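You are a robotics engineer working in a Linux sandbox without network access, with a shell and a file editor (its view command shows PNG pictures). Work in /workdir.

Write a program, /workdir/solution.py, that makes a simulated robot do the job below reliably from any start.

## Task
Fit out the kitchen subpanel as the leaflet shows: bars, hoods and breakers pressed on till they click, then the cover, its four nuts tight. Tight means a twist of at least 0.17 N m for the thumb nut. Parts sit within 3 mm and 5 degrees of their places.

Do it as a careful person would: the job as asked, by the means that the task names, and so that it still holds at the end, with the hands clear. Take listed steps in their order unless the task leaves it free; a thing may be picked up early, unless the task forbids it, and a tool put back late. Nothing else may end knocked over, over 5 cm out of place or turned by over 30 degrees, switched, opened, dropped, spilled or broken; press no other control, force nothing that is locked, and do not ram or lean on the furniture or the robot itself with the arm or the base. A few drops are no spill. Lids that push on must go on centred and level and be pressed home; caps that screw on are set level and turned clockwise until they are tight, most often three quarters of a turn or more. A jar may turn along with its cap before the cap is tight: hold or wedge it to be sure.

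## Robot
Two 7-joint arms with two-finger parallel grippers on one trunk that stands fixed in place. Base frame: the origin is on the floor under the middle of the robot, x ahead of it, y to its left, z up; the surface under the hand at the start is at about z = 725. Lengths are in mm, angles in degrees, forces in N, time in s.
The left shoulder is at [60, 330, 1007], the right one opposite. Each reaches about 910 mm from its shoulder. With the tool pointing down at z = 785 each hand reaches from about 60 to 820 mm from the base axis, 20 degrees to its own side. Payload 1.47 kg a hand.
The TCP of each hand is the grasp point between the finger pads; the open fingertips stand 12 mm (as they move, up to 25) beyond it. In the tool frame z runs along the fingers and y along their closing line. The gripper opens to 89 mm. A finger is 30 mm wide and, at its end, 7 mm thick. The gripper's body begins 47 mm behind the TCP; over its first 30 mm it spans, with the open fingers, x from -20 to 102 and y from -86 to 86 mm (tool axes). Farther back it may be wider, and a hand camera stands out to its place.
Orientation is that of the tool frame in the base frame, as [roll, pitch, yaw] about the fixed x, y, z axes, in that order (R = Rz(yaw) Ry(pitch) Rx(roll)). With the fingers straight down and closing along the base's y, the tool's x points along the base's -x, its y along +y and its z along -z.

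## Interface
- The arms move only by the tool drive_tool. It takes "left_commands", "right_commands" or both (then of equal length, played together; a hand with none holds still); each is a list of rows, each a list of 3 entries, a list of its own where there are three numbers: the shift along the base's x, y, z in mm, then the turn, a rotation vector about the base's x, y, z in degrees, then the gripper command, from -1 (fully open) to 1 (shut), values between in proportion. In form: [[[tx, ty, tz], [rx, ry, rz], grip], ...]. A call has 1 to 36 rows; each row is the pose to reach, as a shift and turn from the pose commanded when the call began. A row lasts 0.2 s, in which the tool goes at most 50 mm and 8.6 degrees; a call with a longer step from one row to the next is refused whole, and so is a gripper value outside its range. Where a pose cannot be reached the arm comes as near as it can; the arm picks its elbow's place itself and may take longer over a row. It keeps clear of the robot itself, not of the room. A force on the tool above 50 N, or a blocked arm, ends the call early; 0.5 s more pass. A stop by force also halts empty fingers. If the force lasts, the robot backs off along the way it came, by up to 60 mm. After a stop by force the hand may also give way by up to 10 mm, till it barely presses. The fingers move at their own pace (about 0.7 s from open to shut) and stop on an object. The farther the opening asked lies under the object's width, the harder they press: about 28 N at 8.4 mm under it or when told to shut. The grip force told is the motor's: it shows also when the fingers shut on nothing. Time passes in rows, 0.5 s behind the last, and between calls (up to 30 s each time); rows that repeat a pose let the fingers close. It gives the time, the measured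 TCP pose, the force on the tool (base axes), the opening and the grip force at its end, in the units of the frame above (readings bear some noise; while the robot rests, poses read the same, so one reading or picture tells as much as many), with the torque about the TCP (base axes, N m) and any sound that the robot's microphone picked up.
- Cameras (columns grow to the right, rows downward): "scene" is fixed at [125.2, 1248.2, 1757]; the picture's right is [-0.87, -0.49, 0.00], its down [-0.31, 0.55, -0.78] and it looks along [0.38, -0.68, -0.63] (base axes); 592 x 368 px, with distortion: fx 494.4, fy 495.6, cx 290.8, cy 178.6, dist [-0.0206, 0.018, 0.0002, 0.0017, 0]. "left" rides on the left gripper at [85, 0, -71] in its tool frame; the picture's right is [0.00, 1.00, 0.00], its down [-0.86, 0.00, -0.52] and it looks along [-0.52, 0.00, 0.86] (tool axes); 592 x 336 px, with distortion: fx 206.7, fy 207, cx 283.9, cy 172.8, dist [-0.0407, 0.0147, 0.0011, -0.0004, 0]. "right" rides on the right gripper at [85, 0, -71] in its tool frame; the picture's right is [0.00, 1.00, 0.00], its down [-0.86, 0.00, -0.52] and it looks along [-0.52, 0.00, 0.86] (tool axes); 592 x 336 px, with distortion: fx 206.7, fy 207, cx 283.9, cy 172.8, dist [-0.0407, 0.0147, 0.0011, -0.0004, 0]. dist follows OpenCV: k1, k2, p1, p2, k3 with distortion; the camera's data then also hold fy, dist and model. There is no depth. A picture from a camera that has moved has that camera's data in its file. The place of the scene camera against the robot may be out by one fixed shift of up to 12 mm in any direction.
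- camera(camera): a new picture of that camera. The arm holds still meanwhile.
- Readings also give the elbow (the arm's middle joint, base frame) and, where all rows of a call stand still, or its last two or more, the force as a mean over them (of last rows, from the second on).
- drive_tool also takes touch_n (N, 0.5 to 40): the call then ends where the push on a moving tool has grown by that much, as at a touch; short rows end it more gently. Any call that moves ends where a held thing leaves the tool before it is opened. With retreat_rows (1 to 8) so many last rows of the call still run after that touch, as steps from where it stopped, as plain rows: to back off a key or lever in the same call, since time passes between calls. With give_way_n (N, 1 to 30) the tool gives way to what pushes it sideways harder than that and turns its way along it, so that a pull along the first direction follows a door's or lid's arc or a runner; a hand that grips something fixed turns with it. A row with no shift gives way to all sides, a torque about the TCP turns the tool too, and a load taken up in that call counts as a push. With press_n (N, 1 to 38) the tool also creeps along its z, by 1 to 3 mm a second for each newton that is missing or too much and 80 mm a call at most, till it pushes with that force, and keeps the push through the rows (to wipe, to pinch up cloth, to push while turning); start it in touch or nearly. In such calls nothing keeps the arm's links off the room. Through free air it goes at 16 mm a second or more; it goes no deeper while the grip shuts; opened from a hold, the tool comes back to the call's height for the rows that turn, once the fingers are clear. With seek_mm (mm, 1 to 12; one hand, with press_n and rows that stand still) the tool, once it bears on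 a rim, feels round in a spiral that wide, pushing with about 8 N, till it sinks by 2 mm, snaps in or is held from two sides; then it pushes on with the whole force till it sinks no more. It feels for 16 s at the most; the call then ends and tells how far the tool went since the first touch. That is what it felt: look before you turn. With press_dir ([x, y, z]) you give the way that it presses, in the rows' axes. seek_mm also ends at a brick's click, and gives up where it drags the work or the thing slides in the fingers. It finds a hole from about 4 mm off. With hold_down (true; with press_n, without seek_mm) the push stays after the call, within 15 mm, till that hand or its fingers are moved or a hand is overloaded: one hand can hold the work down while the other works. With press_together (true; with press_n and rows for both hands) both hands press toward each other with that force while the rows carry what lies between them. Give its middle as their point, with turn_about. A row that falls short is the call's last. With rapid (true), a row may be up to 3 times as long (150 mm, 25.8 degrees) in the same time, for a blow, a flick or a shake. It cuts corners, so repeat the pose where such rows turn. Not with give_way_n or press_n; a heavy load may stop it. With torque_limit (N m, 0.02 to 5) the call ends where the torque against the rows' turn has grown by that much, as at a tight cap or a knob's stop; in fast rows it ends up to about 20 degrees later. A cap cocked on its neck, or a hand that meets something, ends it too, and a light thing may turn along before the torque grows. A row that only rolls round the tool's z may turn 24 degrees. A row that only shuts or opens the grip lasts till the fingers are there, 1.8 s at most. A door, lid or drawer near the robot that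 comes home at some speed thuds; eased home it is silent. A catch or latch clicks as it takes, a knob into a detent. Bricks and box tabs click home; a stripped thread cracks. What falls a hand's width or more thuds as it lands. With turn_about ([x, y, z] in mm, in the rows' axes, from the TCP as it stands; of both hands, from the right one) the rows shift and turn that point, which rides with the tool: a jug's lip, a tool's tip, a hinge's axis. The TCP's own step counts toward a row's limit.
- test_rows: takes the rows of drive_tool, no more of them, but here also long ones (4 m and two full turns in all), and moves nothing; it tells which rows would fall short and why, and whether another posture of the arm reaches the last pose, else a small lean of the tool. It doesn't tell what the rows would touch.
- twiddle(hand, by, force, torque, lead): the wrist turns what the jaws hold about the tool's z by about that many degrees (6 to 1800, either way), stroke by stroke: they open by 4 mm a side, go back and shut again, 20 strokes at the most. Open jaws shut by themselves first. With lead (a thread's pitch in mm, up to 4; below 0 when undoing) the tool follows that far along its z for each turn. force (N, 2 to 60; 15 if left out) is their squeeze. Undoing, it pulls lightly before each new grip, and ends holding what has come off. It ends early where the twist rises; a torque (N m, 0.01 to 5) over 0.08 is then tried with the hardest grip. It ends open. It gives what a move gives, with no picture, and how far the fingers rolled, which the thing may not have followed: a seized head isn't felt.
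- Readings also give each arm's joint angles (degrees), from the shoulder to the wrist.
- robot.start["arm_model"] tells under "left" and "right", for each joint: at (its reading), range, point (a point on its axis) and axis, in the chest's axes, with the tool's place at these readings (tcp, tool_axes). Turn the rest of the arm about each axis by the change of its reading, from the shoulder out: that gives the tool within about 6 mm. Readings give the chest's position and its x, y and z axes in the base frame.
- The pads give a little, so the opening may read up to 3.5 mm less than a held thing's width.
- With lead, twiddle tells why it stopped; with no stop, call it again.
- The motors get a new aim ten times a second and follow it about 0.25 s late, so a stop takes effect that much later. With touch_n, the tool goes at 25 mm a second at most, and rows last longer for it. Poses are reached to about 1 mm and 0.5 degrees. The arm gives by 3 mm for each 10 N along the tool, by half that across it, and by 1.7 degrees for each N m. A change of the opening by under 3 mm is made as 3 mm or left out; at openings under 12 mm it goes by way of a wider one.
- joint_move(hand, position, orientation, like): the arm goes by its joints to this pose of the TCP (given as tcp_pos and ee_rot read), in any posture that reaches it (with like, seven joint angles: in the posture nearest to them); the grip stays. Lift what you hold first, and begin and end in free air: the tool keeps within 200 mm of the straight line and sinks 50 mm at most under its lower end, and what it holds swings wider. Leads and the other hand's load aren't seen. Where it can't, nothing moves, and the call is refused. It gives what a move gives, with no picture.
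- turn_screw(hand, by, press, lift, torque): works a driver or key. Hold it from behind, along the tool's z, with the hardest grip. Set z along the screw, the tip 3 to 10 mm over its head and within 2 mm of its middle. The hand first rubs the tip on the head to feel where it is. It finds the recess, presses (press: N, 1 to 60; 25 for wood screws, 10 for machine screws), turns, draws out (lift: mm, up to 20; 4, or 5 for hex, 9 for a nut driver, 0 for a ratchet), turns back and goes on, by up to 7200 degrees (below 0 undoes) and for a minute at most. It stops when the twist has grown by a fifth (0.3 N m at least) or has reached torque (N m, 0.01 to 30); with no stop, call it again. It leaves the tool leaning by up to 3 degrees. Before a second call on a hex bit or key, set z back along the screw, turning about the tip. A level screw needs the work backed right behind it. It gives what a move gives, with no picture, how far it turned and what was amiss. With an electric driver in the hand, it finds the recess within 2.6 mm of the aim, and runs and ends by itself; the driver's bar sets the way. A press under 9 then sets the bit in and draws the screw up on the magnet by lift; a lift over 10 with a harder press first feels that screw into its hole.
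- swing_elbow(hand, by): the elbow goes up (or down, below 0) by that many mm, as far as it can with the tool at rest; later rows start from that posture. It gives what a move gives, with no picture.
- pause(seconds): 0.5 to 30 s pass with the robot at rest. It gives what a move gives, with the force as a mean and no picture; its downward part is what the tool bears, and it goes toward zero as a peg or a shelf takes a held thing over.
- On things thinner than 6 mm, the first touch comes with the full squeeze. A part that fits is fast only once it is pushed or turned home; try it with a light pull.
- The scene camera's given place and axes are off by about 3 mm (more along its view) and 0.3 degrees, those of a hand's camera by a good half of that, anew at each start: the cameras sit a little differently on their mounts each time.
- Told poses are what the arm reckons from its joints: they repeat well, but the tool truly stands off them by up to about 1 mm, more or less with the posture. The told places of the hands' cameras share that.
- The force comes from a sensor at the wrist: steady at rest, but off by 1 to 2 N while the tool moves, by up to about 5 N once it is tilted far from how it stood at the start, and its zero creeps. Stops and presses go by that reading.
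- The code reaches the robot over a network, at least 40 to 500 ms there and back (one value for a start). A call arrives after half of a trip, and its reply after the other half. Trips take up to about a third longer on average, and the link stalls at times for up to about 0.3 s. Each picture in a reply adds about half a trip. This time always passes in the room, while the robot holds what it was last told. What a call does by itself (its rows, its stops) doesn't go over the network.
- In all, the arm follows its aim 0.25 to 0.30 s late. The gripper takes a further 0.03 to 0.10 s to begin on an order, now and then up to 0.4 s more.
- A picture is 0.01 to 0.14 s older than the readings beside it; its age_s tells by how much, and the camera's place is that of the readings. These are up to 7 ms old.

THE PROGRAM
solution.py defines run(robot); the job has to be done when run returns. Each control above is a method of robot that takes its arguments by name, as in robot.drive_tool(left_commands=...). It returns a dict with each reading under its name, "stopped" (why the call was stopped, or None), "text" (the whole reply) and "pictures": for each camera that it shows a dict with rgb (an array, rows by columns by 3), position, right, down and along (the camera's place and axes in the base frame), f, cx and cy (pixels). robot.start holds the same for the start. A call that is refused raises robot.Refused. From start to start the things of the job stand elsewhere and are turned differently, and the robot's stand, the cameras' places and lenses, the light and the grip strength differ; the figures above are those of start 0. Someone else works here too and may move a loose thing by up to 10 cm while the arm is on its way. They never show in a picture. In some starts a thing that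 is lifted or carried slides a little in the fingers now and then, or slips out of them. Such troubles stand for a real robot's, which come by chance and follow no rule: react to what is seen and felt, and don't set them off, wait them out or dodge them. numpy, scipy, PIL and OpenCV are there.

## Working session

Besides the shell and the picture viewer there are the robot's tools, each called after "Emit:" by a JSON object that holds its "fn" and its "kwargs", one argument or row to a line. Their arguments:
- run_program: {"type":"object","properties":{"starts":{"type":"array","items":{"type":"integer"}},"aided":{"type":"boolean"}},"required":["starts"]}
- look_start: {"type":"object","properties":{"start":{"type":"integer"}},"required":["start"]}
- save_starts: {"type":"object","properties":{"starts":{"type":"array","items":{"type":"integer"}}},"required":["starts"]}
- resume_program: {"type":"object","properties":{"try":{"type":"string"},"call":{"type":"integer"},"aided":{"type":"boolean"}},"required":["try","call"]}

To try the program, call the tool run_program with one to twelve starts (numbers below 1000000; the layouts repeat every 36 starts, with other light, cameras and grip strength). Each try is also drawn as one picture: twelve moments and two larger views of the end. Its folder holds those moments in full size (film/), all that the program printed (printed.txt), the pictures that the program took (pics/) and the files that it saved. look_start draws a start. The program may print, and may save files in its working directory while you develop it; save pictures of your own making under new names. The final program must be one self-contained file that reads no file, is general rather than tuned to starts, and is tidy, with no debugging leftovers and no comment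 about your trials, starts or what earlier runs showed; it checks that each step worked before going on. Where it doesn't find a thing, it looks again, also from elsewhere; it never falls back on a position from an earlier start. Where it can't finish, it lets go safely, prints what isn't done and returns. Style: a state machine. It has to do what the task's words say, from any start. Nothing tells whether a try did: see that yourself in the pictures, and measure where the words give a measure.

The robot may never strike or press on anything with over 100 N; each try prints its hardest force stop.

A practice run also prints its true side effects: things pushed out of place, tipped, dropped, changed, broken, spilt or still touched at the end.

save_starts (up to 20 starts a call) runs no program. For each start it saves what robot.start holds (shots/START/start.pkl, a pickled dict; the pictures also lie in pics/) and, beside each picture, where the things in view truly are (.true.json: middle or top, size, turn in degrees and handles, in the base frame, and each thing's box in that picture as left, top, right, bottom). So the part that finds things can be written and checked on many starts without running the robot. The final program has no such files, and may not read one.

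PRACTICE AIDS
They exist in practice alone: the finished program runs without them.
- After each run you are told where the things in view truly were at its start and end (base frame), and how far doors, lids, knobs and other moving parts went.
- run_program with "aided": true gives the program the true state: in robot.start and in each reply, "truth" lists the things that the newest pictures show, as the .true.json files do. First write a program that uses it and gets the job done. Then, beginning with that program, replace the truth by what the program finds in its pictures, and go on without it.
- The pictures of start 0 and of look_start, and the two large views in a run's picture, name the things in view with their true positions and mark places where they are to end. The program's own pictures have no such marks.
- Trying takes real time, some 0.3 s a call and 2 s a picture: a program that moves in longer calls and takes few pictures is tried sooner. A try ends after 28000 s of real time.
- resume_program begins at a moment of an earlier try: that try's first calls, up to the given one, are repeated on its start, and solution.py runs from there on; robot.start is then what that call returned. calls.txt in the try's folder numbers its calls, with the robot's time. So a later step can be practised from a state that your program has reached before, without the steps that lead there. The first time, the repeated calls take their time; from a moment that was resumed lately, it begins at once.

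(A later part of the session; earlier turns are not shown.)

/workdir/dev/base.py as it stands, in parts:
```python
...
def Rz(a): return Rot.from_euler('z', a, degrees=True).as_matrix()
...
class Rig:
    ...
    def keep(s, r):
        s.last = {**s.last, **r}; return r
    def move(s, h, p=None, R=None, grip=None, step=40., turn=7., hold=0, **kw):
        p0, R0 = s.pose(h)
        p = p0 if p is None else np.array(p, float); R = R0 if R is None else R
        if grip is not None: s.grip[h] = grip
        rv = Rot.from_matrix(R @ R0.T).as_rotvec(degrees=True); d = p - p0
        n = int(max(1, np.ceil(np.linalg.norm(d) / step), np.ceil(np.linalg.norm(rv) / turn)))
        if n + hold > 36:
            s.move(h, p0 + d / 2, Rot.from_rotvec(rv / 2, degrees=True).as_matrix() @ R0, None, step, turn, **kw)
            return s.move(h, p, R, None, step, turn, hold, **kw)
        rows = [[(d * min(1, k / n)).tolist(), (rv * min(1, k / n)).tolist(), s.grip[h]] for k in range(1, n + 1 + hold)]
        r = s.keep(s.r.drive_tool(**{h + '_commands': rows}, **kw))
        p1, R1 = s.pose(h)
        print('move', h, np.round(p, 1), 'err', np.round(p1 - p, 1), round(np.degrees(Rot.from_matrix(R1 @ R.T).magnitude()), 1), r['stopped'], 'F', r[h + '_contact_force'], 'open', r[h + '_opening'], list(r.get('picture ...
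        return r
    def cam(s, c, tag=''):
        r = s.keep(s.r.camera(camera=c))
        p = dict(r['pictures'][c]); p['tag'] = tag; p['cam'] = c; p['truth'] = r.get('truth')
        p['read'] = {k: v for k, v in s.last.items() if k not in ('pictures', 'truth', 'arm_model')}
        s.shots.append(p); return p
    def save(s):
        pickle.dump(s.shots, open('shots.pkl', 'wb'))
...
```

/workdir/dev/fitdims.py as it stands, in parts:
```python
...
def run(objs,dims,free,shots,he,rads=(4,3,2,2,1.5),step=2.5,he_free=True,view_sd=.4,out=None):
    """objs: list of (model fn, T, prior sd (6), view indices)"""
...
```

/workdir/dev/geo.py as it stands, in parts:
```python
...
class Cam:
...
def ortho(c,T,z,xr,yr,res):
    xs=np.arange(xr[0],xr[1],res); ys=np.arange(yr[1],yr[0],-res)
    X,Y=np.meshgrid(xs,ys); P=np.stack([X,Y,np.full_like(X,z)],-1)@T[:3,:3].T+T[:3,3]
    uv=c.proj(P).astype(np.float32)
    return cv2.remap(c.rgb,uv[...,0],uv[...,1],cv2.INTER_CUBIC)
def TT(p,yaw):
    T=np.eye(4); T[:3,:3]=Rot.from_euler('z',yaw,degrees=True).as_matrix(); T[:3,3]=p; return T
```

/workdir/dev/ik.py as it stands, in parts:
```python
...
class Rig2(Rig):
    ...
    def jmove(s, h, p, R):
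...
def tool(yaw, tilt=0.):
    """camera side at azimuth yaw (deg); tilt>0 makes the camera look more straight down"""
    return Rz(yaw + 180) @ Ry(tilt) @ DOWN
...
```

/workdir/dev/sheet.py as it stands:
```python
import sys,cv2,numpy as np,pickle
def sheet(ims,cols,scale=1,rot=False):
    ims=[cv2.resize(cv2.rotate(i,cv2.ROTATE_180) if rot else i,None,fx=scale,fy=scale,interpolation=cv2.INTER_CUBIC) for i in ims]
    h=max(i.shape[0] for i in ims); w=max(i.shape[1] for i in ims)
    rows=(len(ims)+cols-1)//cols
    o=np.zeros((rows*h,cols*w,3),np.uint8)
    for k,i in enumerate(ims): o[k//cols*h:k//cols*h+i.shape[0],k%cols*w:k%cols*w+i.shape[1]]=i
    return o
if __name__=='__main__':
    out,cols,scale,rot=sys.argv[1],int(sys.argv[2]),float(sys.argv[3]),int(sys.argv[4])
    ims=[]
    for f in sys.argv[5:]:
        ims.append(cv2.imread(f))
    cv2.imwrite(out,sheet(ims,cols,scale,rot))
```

View /workdir/v/a.png

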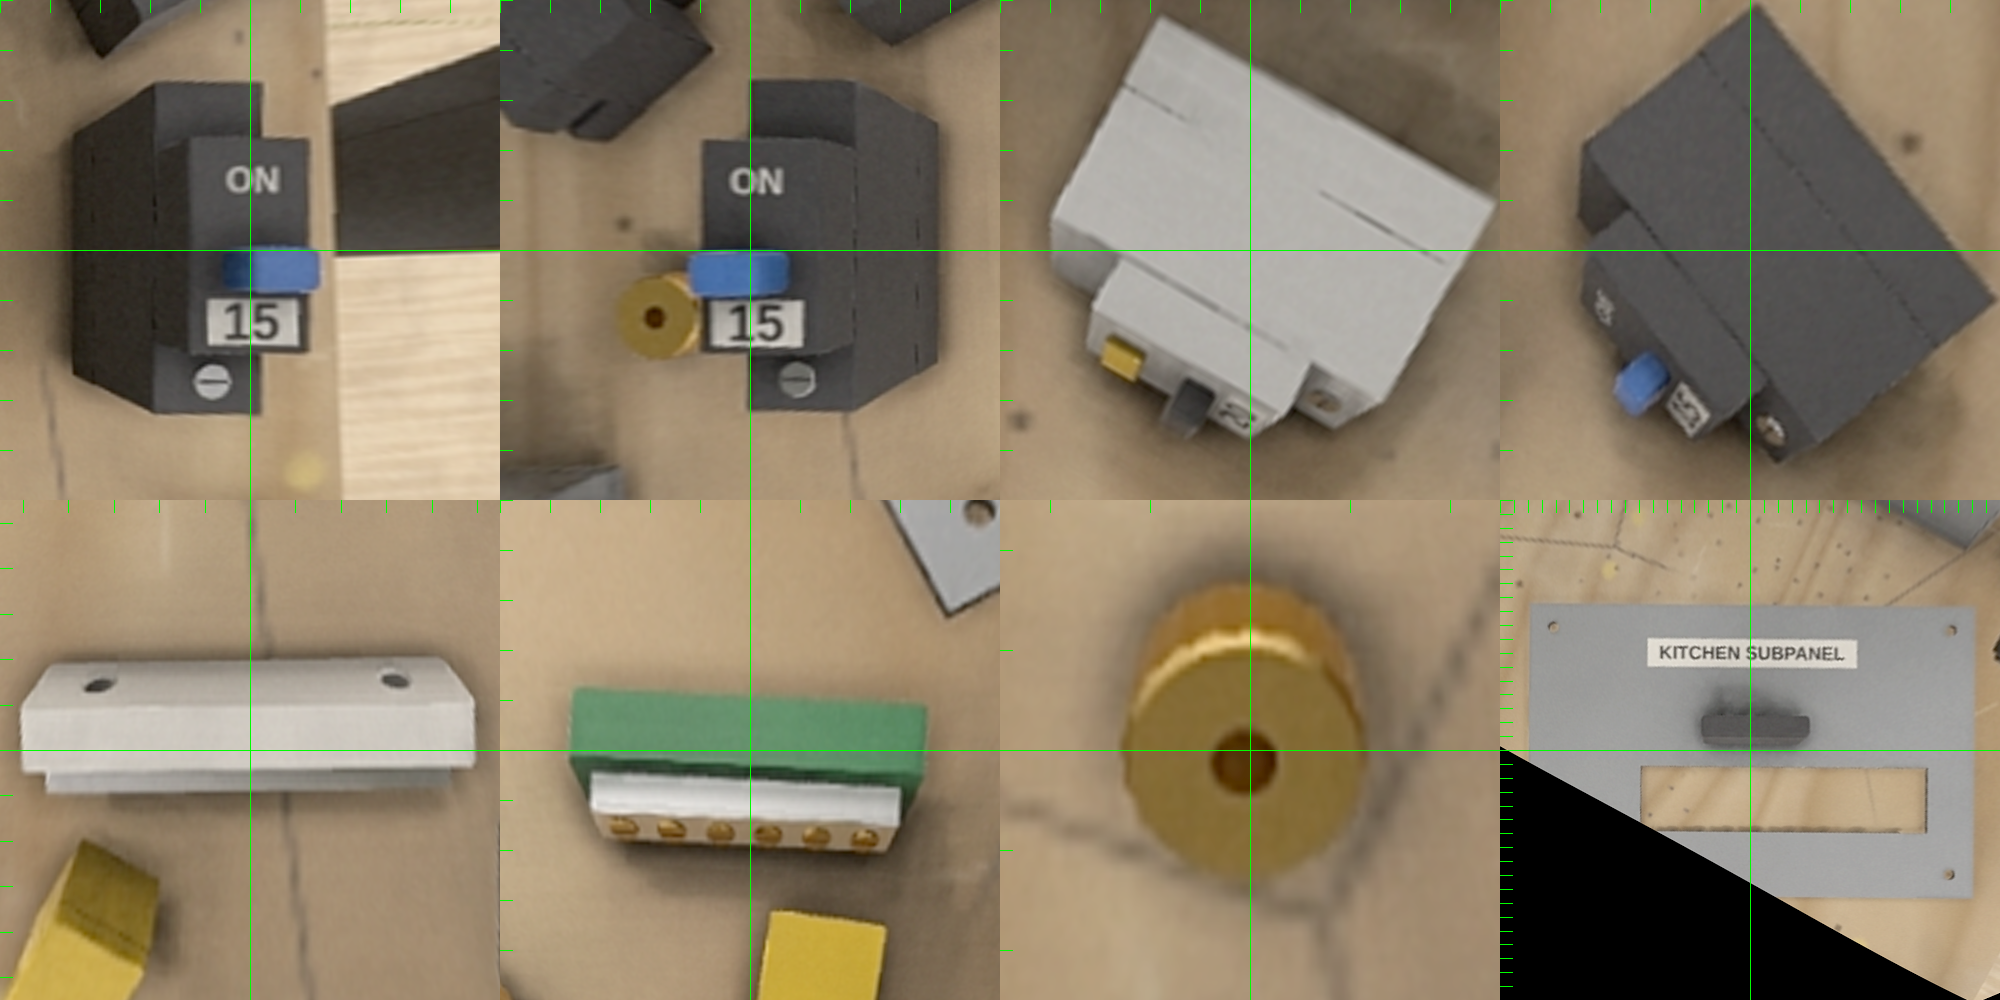

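```bash
cd /workdir; cat > /tmp/a6.py <<'EOF'
import sys; sys.path.insert(0,'dev')
from fitdims import *
from sheet import sheet
S=pickle.load(open('runs/006_start32/shots.pkl','rb'))
he=np.array([0.05,-1.83,-1.32,0.02,0.07,-0.13])
dims=dict(bW=12.5,bL=38,bH=46,nW=12,nL=21.5,nH=58.5,tW=5.5,t0=-8,t1=0,tH=67,lW=9,l0=-19,l1=-10,sy=-30,sr=4,gW=5,g0=7,g1=15,gH=61,
  NL=50,GL=36,BW=9,BH=12.5,MW=5,MH=21,ML=3,hW=11.5,hH=19,uR=12,uH=16,uh=3.2,cX=160,cY=105,cT=2,w0=-79,w1=127,wy0=-58,wy1=-12,kx0=-35,kx1=35,ky0=7,ky1=23,kH=28,hx=143,hy=88,hr=4,lbx=75,lb0=59,lb1=80)
def D(d): return type('D',(),d)
def brk(d):
    g=D(d); return [('b',-g.bW,g.bW,-g.bL,g.bL,0,g.bH,'all'),('b',-g.nW,g.nW,-g.nL,g.nL,g.bH,g.nH,'up'),('b',-g.tW,g.tW,g.t0,g.t1,g.nH,g.tH,'all'),('b',-g.lW,g.lW,g.l0,g.l1,g.nH,g.nH+.1,'top'),('c',0,g.sy,g.sr,g.bH,g.bH+.5,'top')]
def gf(d):
    g=D(d); return brk(d)+[('b',-g.gW,g.gW,g.g0,g.g1,g.nH,g.gH,'all')]
def bar(L):
    def f(d):
        g=D(d); l=d[L]; return [('b',-l,l,-g.BW,g.BW,0,g.BH,'all'),('b',-l+g.ML,l-g.ML,-g.MW,g.MW,g.BH,g.MH,'all')]
    return f
def hood(d): g=D(d); return [('b',-g.hW,g.hW,-g.hW,g.hW,0,g.hH,'all')]
def nut(d): g=D(d); return [('c',0,0,g.uR,6,g.uH,'top'),('c',0,0,g.uh,g.uH,g.uH+.01,'top')]
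def cover(d):
    g=D(d); return [('b',-g.cX,g.cX,-g.cY,g.cY,0,g.cT+.2,'up'),('b',g.w0,g.w1,g.wy0,g.wy1,g.cT+.2,g.cT+.3,'top'),('b',-g.lbx,g.lbx,g.lb0,g.lb1,g.cT+.2,g.cT+.3,'top'),('b',g.kx0,g.kx1,g.ky0,g.ky1,g.cT,g.kH,'up')]+[('c',a*g.hx,b*g.hy,g.hr,g.cT+.2,g.cT+.3,'top') for a in (1,-1) for b in (1,-1)]
def lying(c,upaz,h,half,axis,sg=1):
    z=np.array([np.cos(np.radians(upaz)),np.sin(np.radians(upaz)),0]); u=np.array([0,0,sg*1.])
    R=np.stack([u,np.cross(z,u),z],1) if axis=='x' else np.stack([np.cross(u,z),u,z],1)
    T=np.eye(4); T[:3,:3]=R; T[:3,3]=np.array([c[0],c[1],725+half])-z*h/2; return T
sd=[2,2,.02,.02,.02,2]
objs=[(brk,TT([459,82,725],178),sd,range(6)),(gf,lying([667,72],-119,67,12.5,'x'),sd,range(6,11)),(brk,lying([549,-3],-140,67,12.5,'x'),sd,range(11,16)),
 (bar('NL'),lying([460,233],-89,22,9,'y'),sd,range(16,20)),(bar('GL'),lying([479,459],-93,22,9,'y'),sd,range(20,24)),
 (hood,TT([493,414,725],-98),sd,[20,21,22,23,24]),(hood,TT([422,183,725],-29),sd,[16,17,18,19]),(nut,TT([450,322,725],0),sd,[24,25]),(nut,TT([503,327,725],0),sd,[24,25]),(cover,TT([616,672,725],-151),sd,range(26,30))]
free=[k for k in dims if k not in ()]
d,Ts,he,ov=run(objs,dims,free,S,he,rads=(5,4,3,3,2,2,1.5),step=1.5)
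cv2.imwrite('v/a.png',sheet([ov[k][200:800,550:1150] for k in (0,1,4,8,9,13,18,22,23)],3))
EOF
time python3 /tmp/a6.py
```

```text
n 12783 mad 0.125 he [-0.18 -2.24 -0.77 -0.06  0.13 -0.16]
bW=12.28, bL=38.03, bH=45.87, nW=12.17, nL=21.85, nH=58.02, tW=6.16, t0=-8.80, t1=-1.16, tH=66.55, lW=9.09, l0=-20.22, l1=-10.78, sy=-30.22, sr=4.06, gW=6.68?, g0=8.21?, g1=16.74?, gH=60.41, NL=49.67, GL=35.59, BW=8.95, BH=13.92, MW=4.89, MH=21.87, ML=3.80, hW=11.43, hH=18.85, uR=11.56, uH=15.81?, uh=3.21, cX=159.81?, cY=104.81?, cT=1.88?, w0=-79.59?, w1=126.80?, wy0=-58.54?, wy1=-11.36, kx0=-34.86?, kx1=34.83?, ky0=4.40, ky1=23.04, kH=24.22?, hx=143.10?, hy=88.00?, hr=3.62, lbx=75.04?, lb0=59.96?, lb1=80.06?
 obj 0 [-1.07 -0.71  0.    0.   -0.   -0.31]
 obj 1 [-0.58 -0.75  0.   -0.    0.   -0.06]
 obj 2 [-0.34 -1.67 -0.   -0.   -0.   -1.26]
 obj 3 [-0.95 -0.94 -0.   -0.   -0.   -0.04]
 obj 4 [-0.61 -0.41 -0.   -0.   -0.    0.17]
 obj 5 [-0.11 -0.21 -0.   -0.    0.   -0.58]
 obj 6 [-0.71 -1.03  0.    0.   -0.   -0.58]
 obj 7 [-0.7  -1.09  0.    0.   -0.   -0.  ]
 obj 8 [-0.43 -0.39 -0.    0.    0.    0.  ]
 obj 9 [-0.81 -0.27 -0.    0.   -0.   -0.41]
 view sd [0.16 0.15 0.13]
real	0m20.118s
user	0m19.475s
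sys	0m0.372s
```

View /workdir/v/a.png

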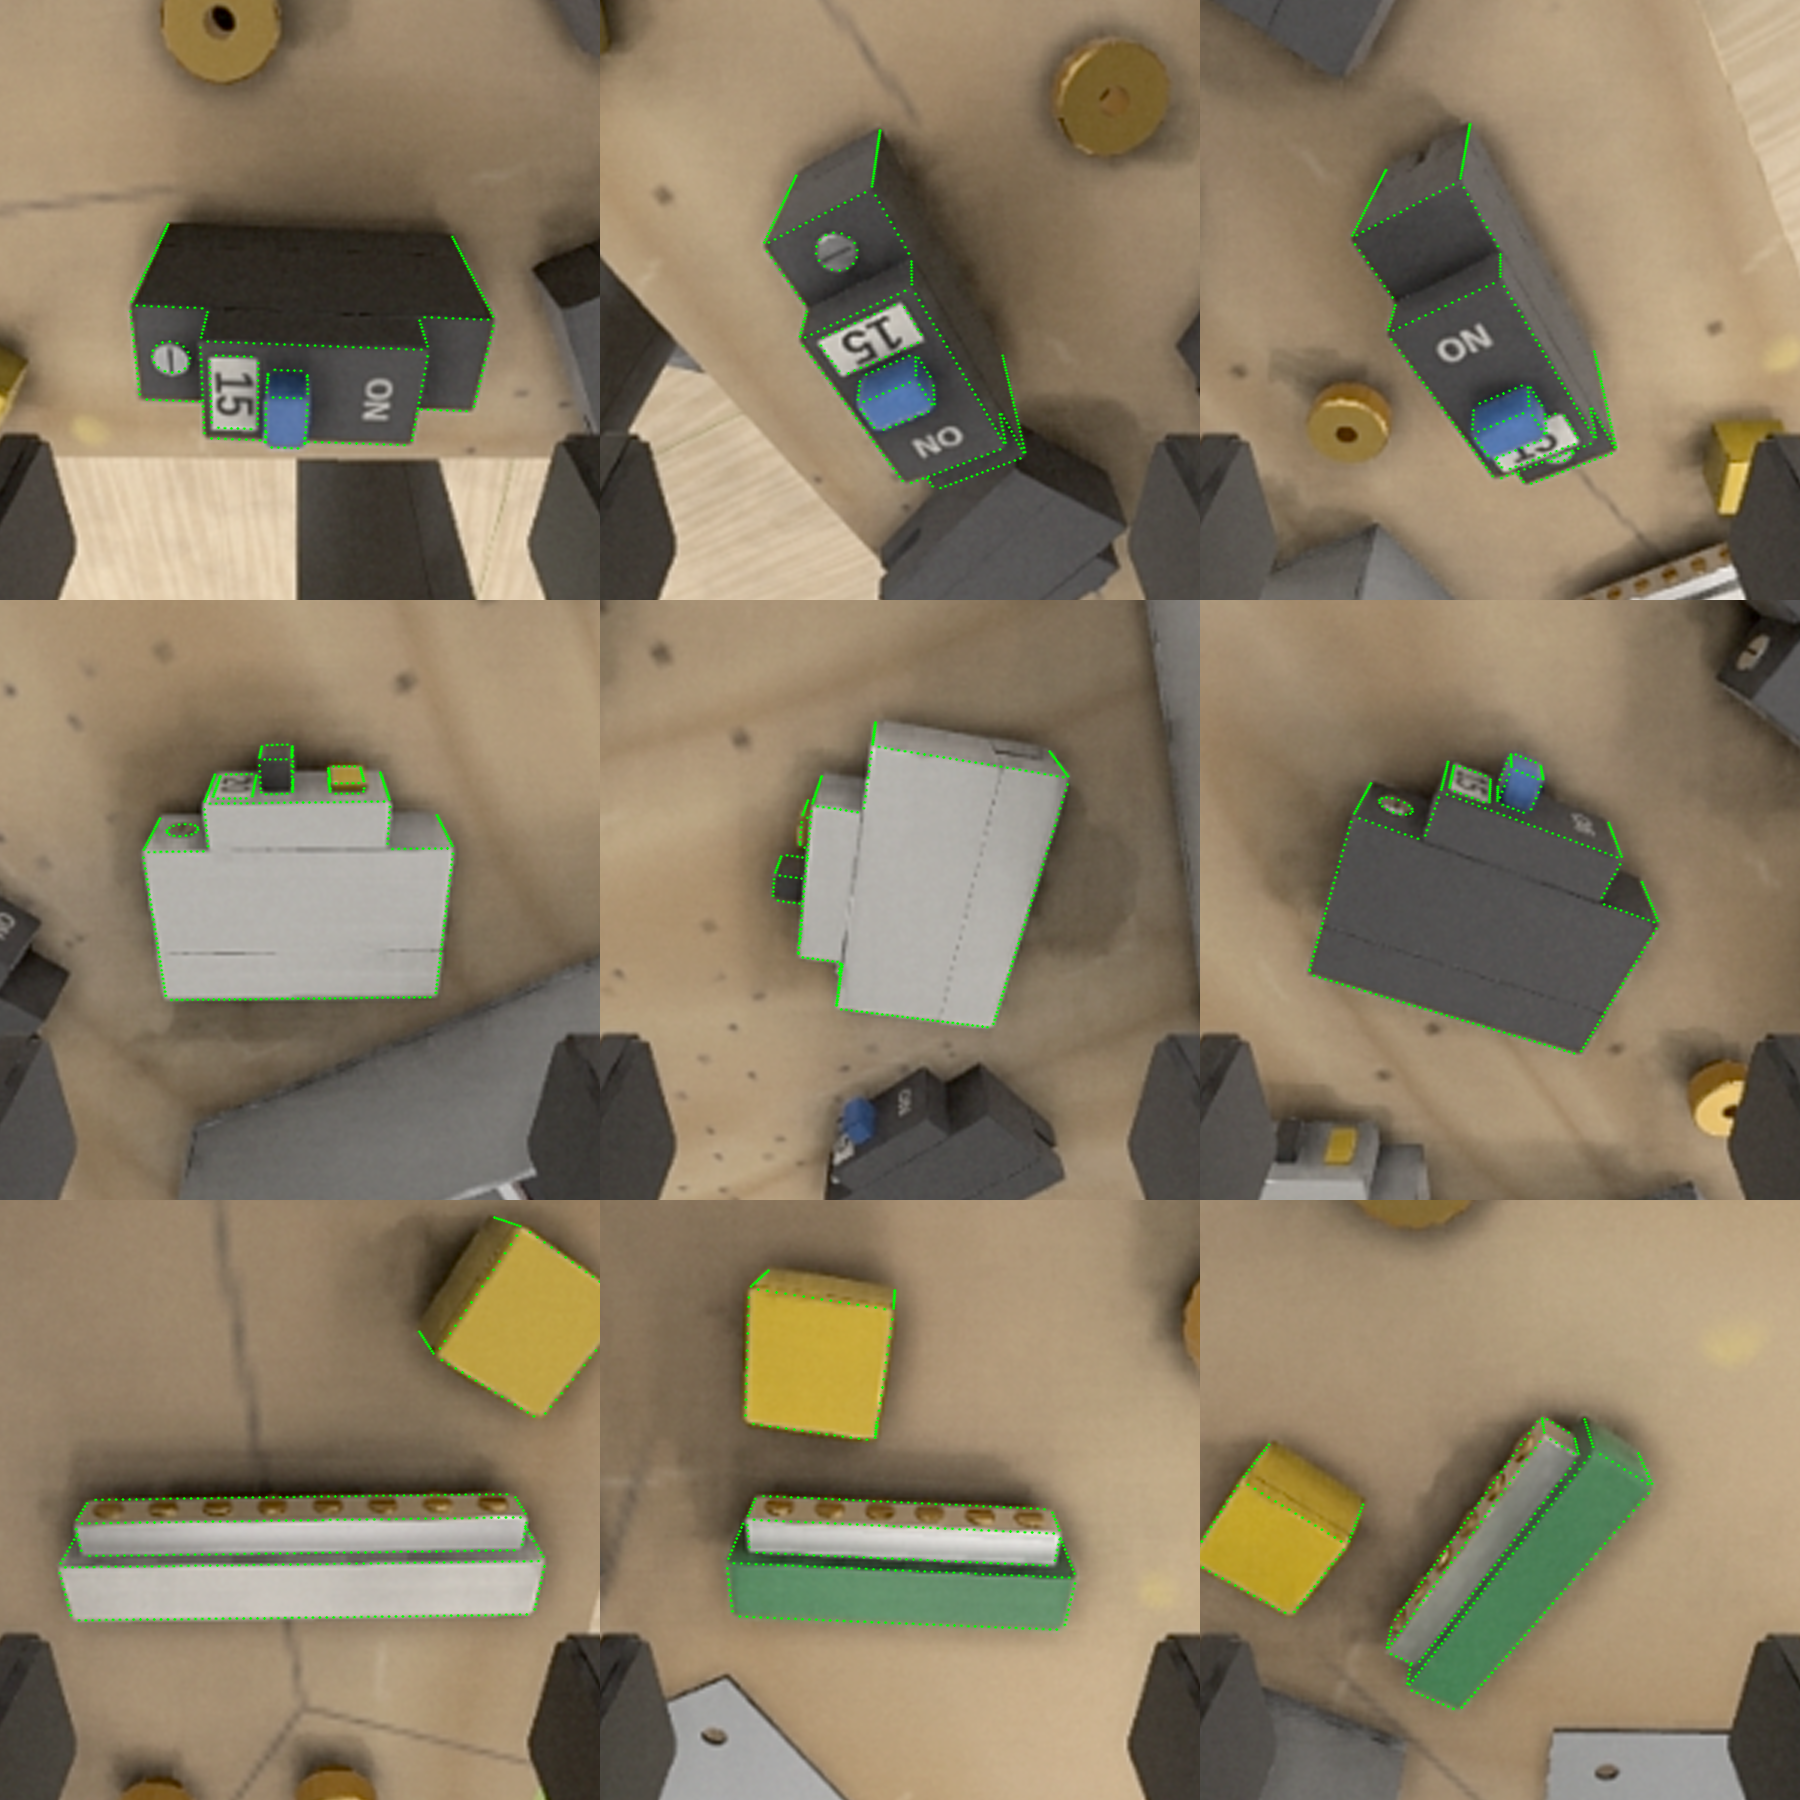

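```bash
cd /workdir; cat > dev/truth.py <<'EOF'
import json
def things(s):
    th={}
    for c in ['scene','left','right']:
        for t in json.load(open(f'/workdir/shots/{s%36}/pics/000_{c}.true.json'))['things']:
            th[(t['name'],tuple(t['centre']))]=t
    return list(th.values())
EOF
cat > /tmp/a7.py <<'EOF'
import sys; sys.path.insert(0,'dev')
from truth import *; import numpy as np, cv2
def r(p): return min(np.hypot(p[0]-60,p[1]-330),np.hypot(p[0]-60,p[1]+330))
for s in range(36):
    T=things(s); e=[t for t in T if 'encl' in t['name']][0]; a=np.radians(e['yaw']); R=np.array([[np.cos(a),-np.sin(a)],[np.sin(a),np.cos(a)]])
    f=lambda x,y:int(r(e['centre'][:2]+R@[x,y]))
    print(s,'studs',max(f(a*143,b*88) for a in(1,-1) for b in (1,-1)),'bars',f(-55,53),f(65,53),'slots',f(-52,-35),f(113,-35),'| far:',[(t['name'][:8],int(r(t['centre']))) for t in T if r(t['centre'])>700 and 'encl' not in t['name']])
EOF
python3 /tmp/a7.py
cat > /tmp/a8.py <<'EOF'
import sys; sys.path.insert(0,'dev')
from geo import *; from sheet import sheet
ims=[]
for s in range(36):
    d=pickle.load(open(f'shots/{s}/start.pkl','rb'))
    a=[ortho(Cam(d['pictures'][c]),TT([0,0,725],-90),10,(-950,550),(330,1130),3.) for c in('scene',)]
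    im=a[0][...,::-1].copy(); cv2.putText(im,str(s),(5,20),0,.7,(0,255,0),2)
    for y in (330,-330): cv2.circle(im,(int((950-y)/3),int((1130-60)/3)),int(724/3),(0,255,0),1)
    ims.append(im)
cv2.imwrite('v/a.png',sheet(ims[:20],4))
EOF
python3 /tmp/a8.py
```

```text
0 studs 747 bars 679 694 slots 592 621 | far: [('ground f', 825), ('single b', 716)]
1 studs 714 bars 664 660 slots 576 578 | far: [('double b', 791), ('ground f', 739), ('single b', 781)]
2 studs 804 bars 640 602 slots 720 680 | far: [('single b', 762)]
3 studs 786 bars 622 590 slots 704 672 | far: [('lug hood', 711), ('single b', 711)]
4 studs 790 bars 707 750 slots 624 687 | far: [('double b', 732), ('ground f', 715), ('single b', 816)]
5 studs 760 bars 666 698 slots 580 636 | far: [('ground f', 818), ('single b', 702)]
6 studs 787 bars 682 722 slots 598 666 | far: [('ground f', 800), ('single b', 789)]
7 studs 719 bars 652 665 slots 564 592 | far: [('single b', 840), ('ground f', 712)]
8 studs 764 bars 678 704 slots 591 639 | far: [('single b', 766)]
9 studs 812 bars 724 765 slots 641 709 | far: [('double b', 793), ('ground f', 772)]
10 studs 731 bars 651 673 slots 564 606 | far: [('single b', 763)]
11 studs 715 bars 648 661 slots 560 589 | far: [('lug hood', 756), ('single b', 819), ('ground f', 726)]
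12 studs 758 bars 673 712 slots 589 655 | far: [('double b', 728)]
13 studs 779 bars 698 734 slots 613 674 | far: [('double b', 832), ('single b', 718)]
14 studs 750 bars 683 697 slots 595 623 | far: [('double b', 723), ('single b', 703)]
15 studs 808 bars 750 759 slots 662 682 | far: [('single b', 822), ('ground f', 709), ('single b', 716)]
16 studs 753 bars 666 693 slots 580 628 | far: [('single b', 826), ('single b', 747)]
17 studs 742 bars 663 685 slots 576 617 | far: [('single b', 748)]
18 studs 744 bars 668 707 slots 584 648 | far: [('single b', 761)]
19 studs 818 bars 742 776 slots 657 716 | far: [('ground f', 711), ('single b', 817), ('single b', 837)]
20 studs 731 bars 682 680 slots 594 598 | far: [('thumb nu', 708)]
21 studs 750 bars 691 722 slots 605 659 | far: [('double b', 720)]
22 studs 752 bars 668 693 slots 582 627 | far: [('single b', 744), ('single b', 775)]
23 studs 792 bars 703 742 slots 619 685 | far: [('single b', 725), ('single b', 830)]
24 studs 766 bars 711 717 slots 623 639 | far: [('panel co', 730), ('ground f', 799), ('ground f', 793), ('single b', 756)]
25 studs 731 bars 651 673 slots 564 606 | far: [('ground f', 707), ('single b', 725), ('single b', 743)]
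26 studs 761 bars 676 702 slots 590 636 | far: [('single b', 712)]
27 studs 764 bars 602 577 slots 685 662 | far: [('ground f', 775)]
28 studs 797 bars 736 783 slots 658 685 | far: [('single b', 707), ('single b', 744), ('thumb nu', 822)]
29 studs 744 bars 668 707 slots 584 648 | far: [('single b', 721), ('single b', 845)]
30 studs 739 bars 683 690 slots 595 612 | far: [('ground f', 723)]
31 studs 784 bars 693 723 slots 607 660 | far: [('double b', 762), ('ground f', 732)]
32 studs 702 bars 648 653 slots 560 575 | far: [('single b', 773)]
33 studs 762 bars 680 711 slots 594 649 | far: [('single b', 772), ('ground f', 767), ('thumb nu', 705)]
34 studs 782 bars 670 714 slots 587 661 | far: [('double b', 815), ('single b', 715)]
35 studs 771 bars 681 730 slots 600 666 | far: [('single b', 819), ('single b', 780)]
```

View /workdir/v/a.png

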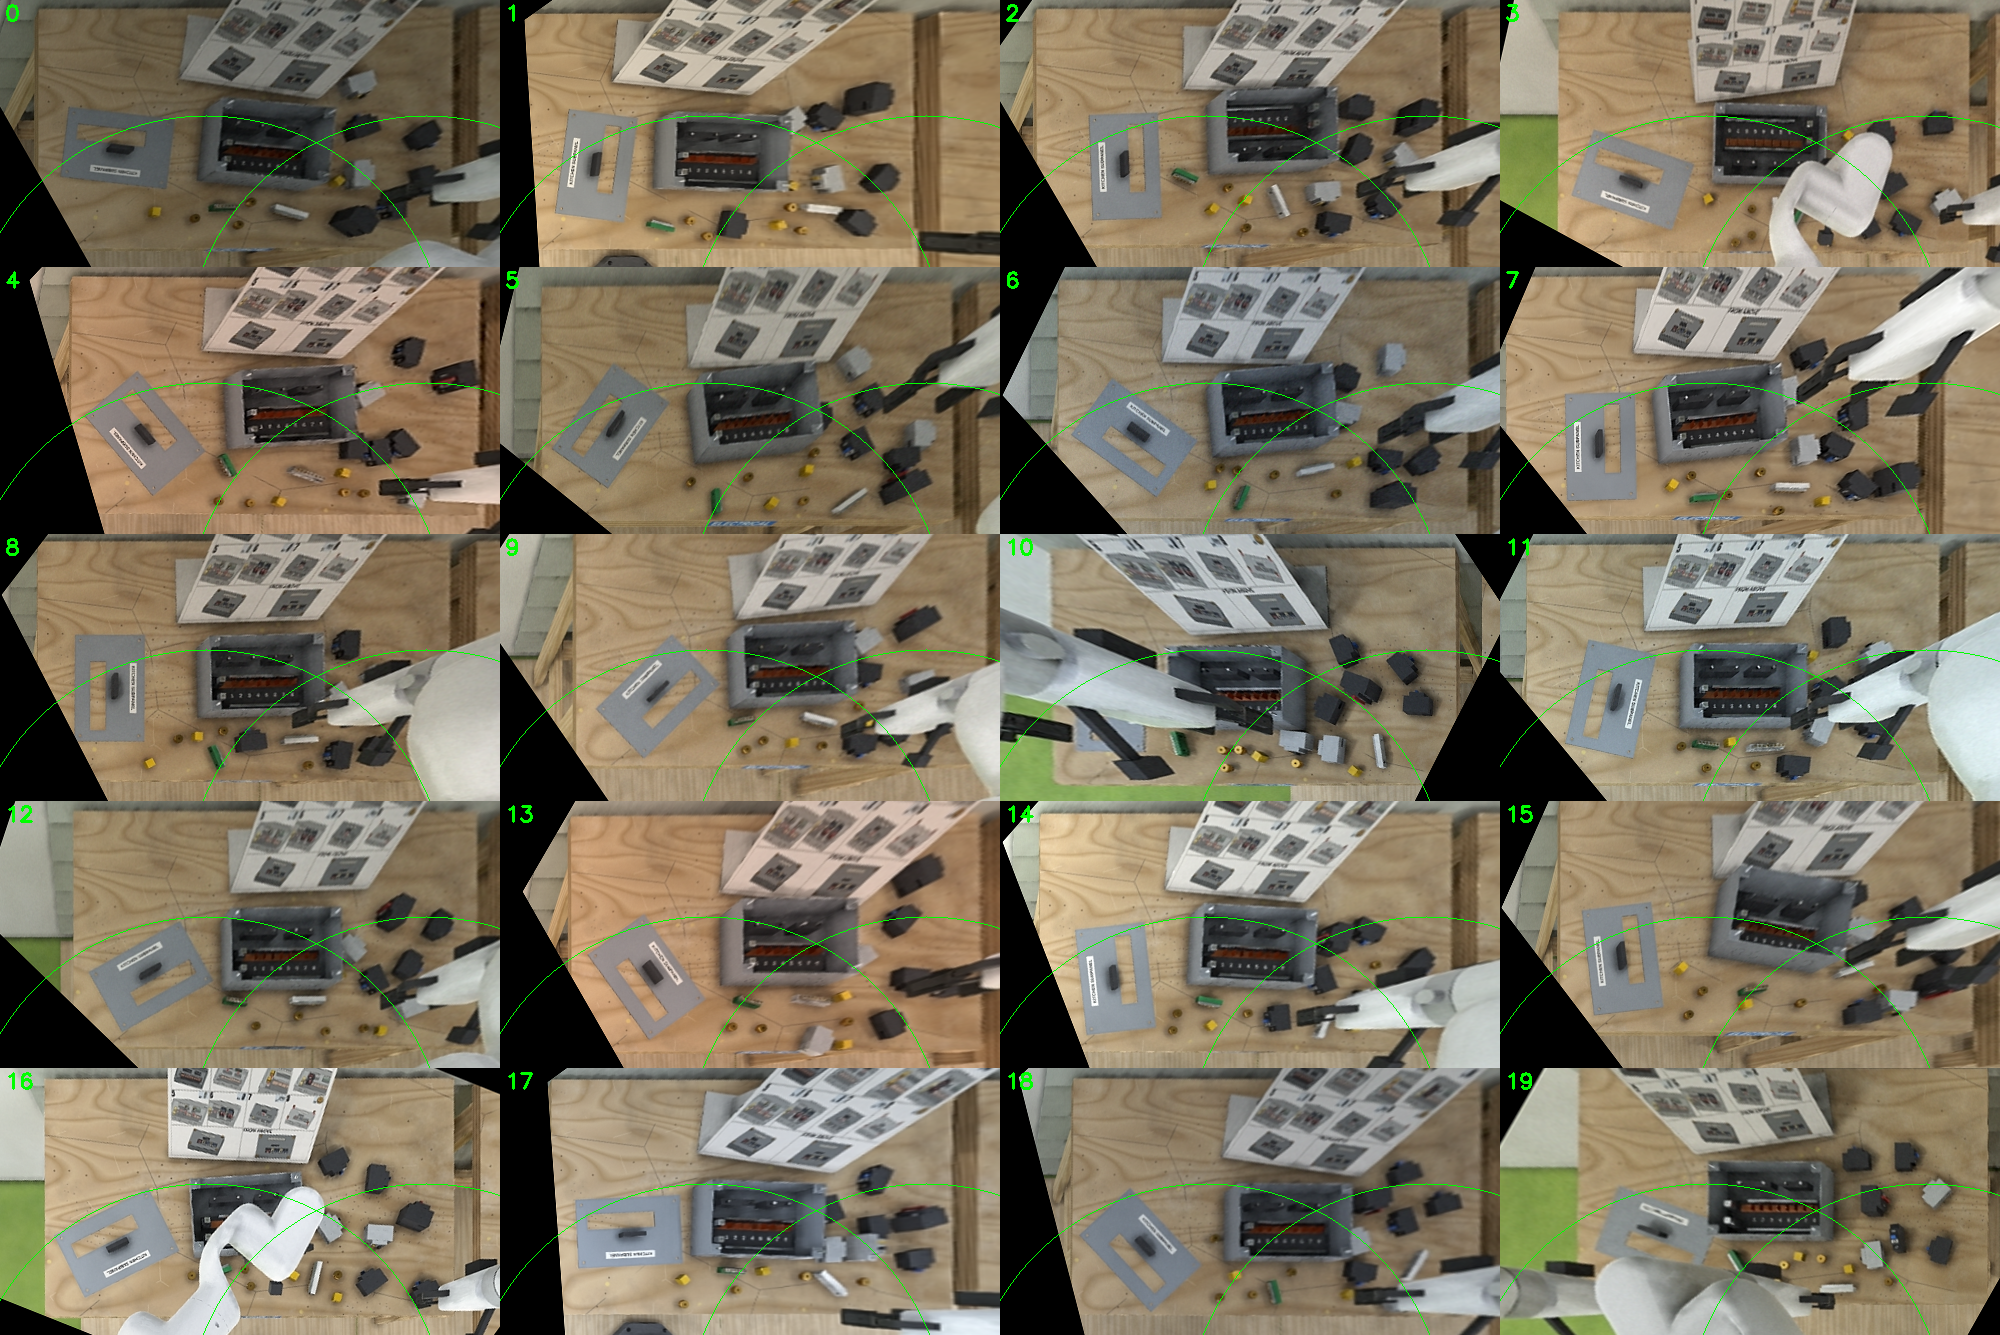

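```bash
cd /workdir; cat > dev/x1.py <<'EOF'
def G(op): return 1 - 2 * op / 88.8
def tip(op): return np.sqrt(55**2 - (op / 2 - 9)**2) - 30
def show(tag, r, h='left'):
    skip = ('right_', 'chest', 'left_joint', 'left_elbow', 'left joints', 'right joints', 'left_ee') if h == 'left' else ('left_', 'chest', 'right_joint', 'right_elbow', 'left joints', 'right joints')
    print('>>', tag, ' | '.join(l for l in r['text'].split('\n') if not l.startswith(skip)))
def press(g, h, n, rows=6, **kw):
    r = g.keep(g.r.drive_tool(**{h + '_commands': [[[0, 0, 0], [0, 0, 0], g.grip[h]]] * rows}, press_n=n, **kw)); show('press %s' % n, r, h); return r
def run(robot):
    g = Rig2(robot); h = 'left'
    g.jmove('right', [300, -500, 1000], tool(90))
    E = lambda x, y, z: np.array([654.5, 309.4, 725]) + Rz(-90.1) @ [x, y, z]
    def pick(p, yaw, op, z):
        g.jmove(h, [p[0], p[1], 880], tool(yaw)); g.move(h, [p[0], p[1], z + 20], tool(yaw), grip=G(op)); g.move(h, [p[0], p[1], z], tool(yaw), hold=2)
        show('grip', g.move(h, grip=1)); g.cam(h, 'gripped'); show('lift', g.move(h, [p[0], p[1], 880], tool(yaw)))
    # hood
    pick([492.9, 413.8], 81.4, 40, 725 + 6 + tip(23))
    p = E(-116, -11, 0); g.move(h, [p[0], p[1], 880], tool(90)); g.move(h, [p[0], p[1], 725 + 60 + 6 + tip(23)], tool(89.9), hold=2); g.cam(h, 'hover')
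    show('touch', g.move(h, [p[0], p[1], 725 + 30 + 6 + tip(23)], tool(89.9), step=3, touch_n=4))
    for n in (8, 16, 24, 32): press(g, h, n)
    show('open', g.move(h, grip=G(34))); g.move(h, [p[0], p[1], 880]); g.cam(h, 'after')
    # breaker
    pick([457.9, 81.3], -2.3, 60, 725 + 47 + tip(44))
    p = E(61.9, -35, 0); g.move(h, [p[0], p[1], 880], tool(89.9)); g.move(h, [p[0], p[1], 725 + 38 + 47 + tip(44)], tool(89.9), hold=2); g.cam(h, 'hover')
    show('touch', g.move(h, [p[0], p[1], 725 + 10 + 47 + tip(44)], tool(89.9), step=3, touch_n=4))
    for n in (8, 16, 24, 32, 38): press(g, h, n)
    show('open', g.move(h, grip=G(56))); g.move(h, [p[0], p[1], 880]); g.cam(h, 'after')
    # cover
    c = np.array([615.2, 671.7, 0]) + Rz(-151.4) @ [0, 14, 0]
    pick(c, 28.6, 40, 725 + 6 + tip(18))
    p = E(0, 14, 0); g.move(h, [p[0], p[1], 880], tool(89.9)); g.move(h, [p[0], p[1], 725 + 86 + 6 + tip(18)], tool(89.9), hold=2); g.cam(h, 'hover')
    show('touch', g.move(h, [p[0], p[1], 725 + 60 + 6 + tip(18)], tool(89.9), step=3, touch_n=4))
    press(g, h, 8)
    show('open', g.move(h, grip=G(40))); g.move(h, [p[0], p[1], 880]); g.cam(h, 'after')
    # nut
    pick([449.3, 320.9], 90, 40, 725 + 5 + tip(24))
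    p = E(-143, -88, 0); g.move(h, [p[0], p[1], 880], tool(90)); g.move(h, [p[0], p[1], 725 + 86 + 5 + tip(24)], tool(90), hold=2); g.cam(h, 'hover')
    show('touch', g.move(h, [p[0], p[1], 725 + 60 + 5 + tip(24)], tool(90), step=3, touch_n=3))
    for k in range(3):
        r = g.keep(robot.twiddle(hand=h, by=1800, force=20, torque=0.25, lead=1.0)); show('twiddle', r); print(r.keys() if k == 0 else '')
    g.move(h, [p[0], p[1], 880], grip=G(40)); g.cam(h, 'after')
    g.save(); print('.' * 1500)
EOF
cat dev/base.py dev/ik.py dev/x1.py > solution.py
```

```text
(no output)
```

Emit:
{"fn": "run_program", "kwargs": {
  "starts": [32]
}}

```text
start 32: the program ran to its end; ended at 254 s after 65 calls; force stops 0; side effects: none; picture: runs/007_start32/film.png
truly, at the start (base frame, mm): subpanel enclosure middle [655.0, 310.0, 764.0], turned -90.0 degrees; panel cover middle [616.0, 672.0, 739.0], turned -151.0 degrees; neutral bar middle [460.0, 233.0, 734.0], turned 1.0 degrees; ground bar middle [479.0, 459.0, 734.0], turned -3.0 degrees; lug hood middle [493.0, 414.0, 734.0], turned -98.0 degrees; lug hood middle [422.0, 183.0, 734.0], turned -29.0 degrees; double breaker middle [706.0, -144.0, 750.0], turned 163.0 degrees; ground fault breaker middle [484.0, -150.0, 737.0], turned 167.0 degrees; single breaker middle [777.0, 41.0, 737.0], turned -125.0 degrees; single breaker middle [459.0, 82.0, 758.0], turned 178.0 degrees; ground fault breaker middle [667.0, 72.0, 737.0], turned -87.0 degrees; single breaker middle [549.0, -3.0, 737.0], turned -107.0 degrees; single breaker middle [441.0, -27.0, 737.0], turned -29.0 degrees; thumb nut middle [503.0, 327.0, 733.0], turned 30.0 degrees; thumb nut middle [416.0, 407.0, 733.0], turned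 -75.0 degrees; thumb nut middle [450.0, 322.0, 733.0], turned -40.0 degrees
truly, at the end (base frame, mm): subpanel enclosure middle [655.0, 310.0, 764.0], turned -90.0 degrees; panel cover middle [656.0, 310.0, 810.0], turned -90.0 degrees; neutral bar middle [460.0, 233.0, 734.0], turned 1.0 degrees; ground bar middle [479.0, 459.0, 734.0], turned -3.0 degrees; lug hood middle [422.0, 183.0, 734.0], turned -29.0 degrees; double breaker middle [706.0, -144.0, 750.0], turned 163.0 degrees; ground fault breaker middle [484.0, -150.0, 737.0], turned 167.0 degrees; single breaker middle [777.0, 41.0, 737.0], turned -125.0 degrees; single breaker middle [620.0, 248.0, 774.0], turned -90.0 degrees; ground fault breaker middle [667.0, 72.0, 737.0], turned -87.0 degrees; single breaker middle [549.0, -3.0, 737.0], turned -107.0 degrees; single breaker middle [441.0, -27.0, 737.0], turned -29.0 degrees; thumb nut middle [503.0, 327.0, 733.0], turned 30.0 degrees; thumb nut middle [416.0, 407.0, 733.0], turned -75.0 degrees; thumb nut middle [576.0, 526.0, 735.0], turned 45.0 degrees; thumb nut middle [523.0, 101.0, 733.0], turned -120.0 degrees
, 'left_finger_force', 'left_joint angles', 'left_elbow', 'right_tcp_pos', 'right_ee_rot', 'right_contact_force', 'right_mean force', 'right_ft_torque', 'right_opening', 'right_finger_force', 'right_joint angles', 'right_elbow', 'chest position', 'chest axes', 'fingers rolled', 'strokes', 'pictures'])
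>> twiddle t: 213.3 | left_tcp_pos: [568.7, 455.4, 834.2] | left_contact_force: [-0.3, 0.7, -0.6] | left_mean force: [-0.22, 0.64, -0.59] | left_ft_torque: [-0.1, -0.04, -0.02] | left_opening: 36.3 | left_finger_force: 0.1 | fingers rolled: 900.0 | strokes: 6

>> twiddle t: 252.3 | left_tcp_pos: [568.5, 459.9, 838.9] | left_contact_force: [0.2, 0.9, -0.6] | left_mean force: [0.15, 0.86, -0.61] | left_ft_torque: [-0.13, 0.01, -0.03] | left_opening: 0.0 | left_finger_force: 22.7 | fingers rolled: 360.0 | strokes: 3 | stopped: the grip shut on nothing

move left [566.7 452.6 880. ] err [-1.1 -0.2  0.1] 0.0 None F [0.0, 0.7, -1.0] open 40.0 [] q [-27.4, 15.6, 15.0, 112.7, -5.9, 52.5, -10.9]
............................................................................................................................................................................................................................................................................................................................................................................................................................................................................................................................................................................................................................................................................................................................................................................................................................................................................................................................................................................................................................................................................................................................................................................................................................................................................................................................................................................................................................................................................................................................................................
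```

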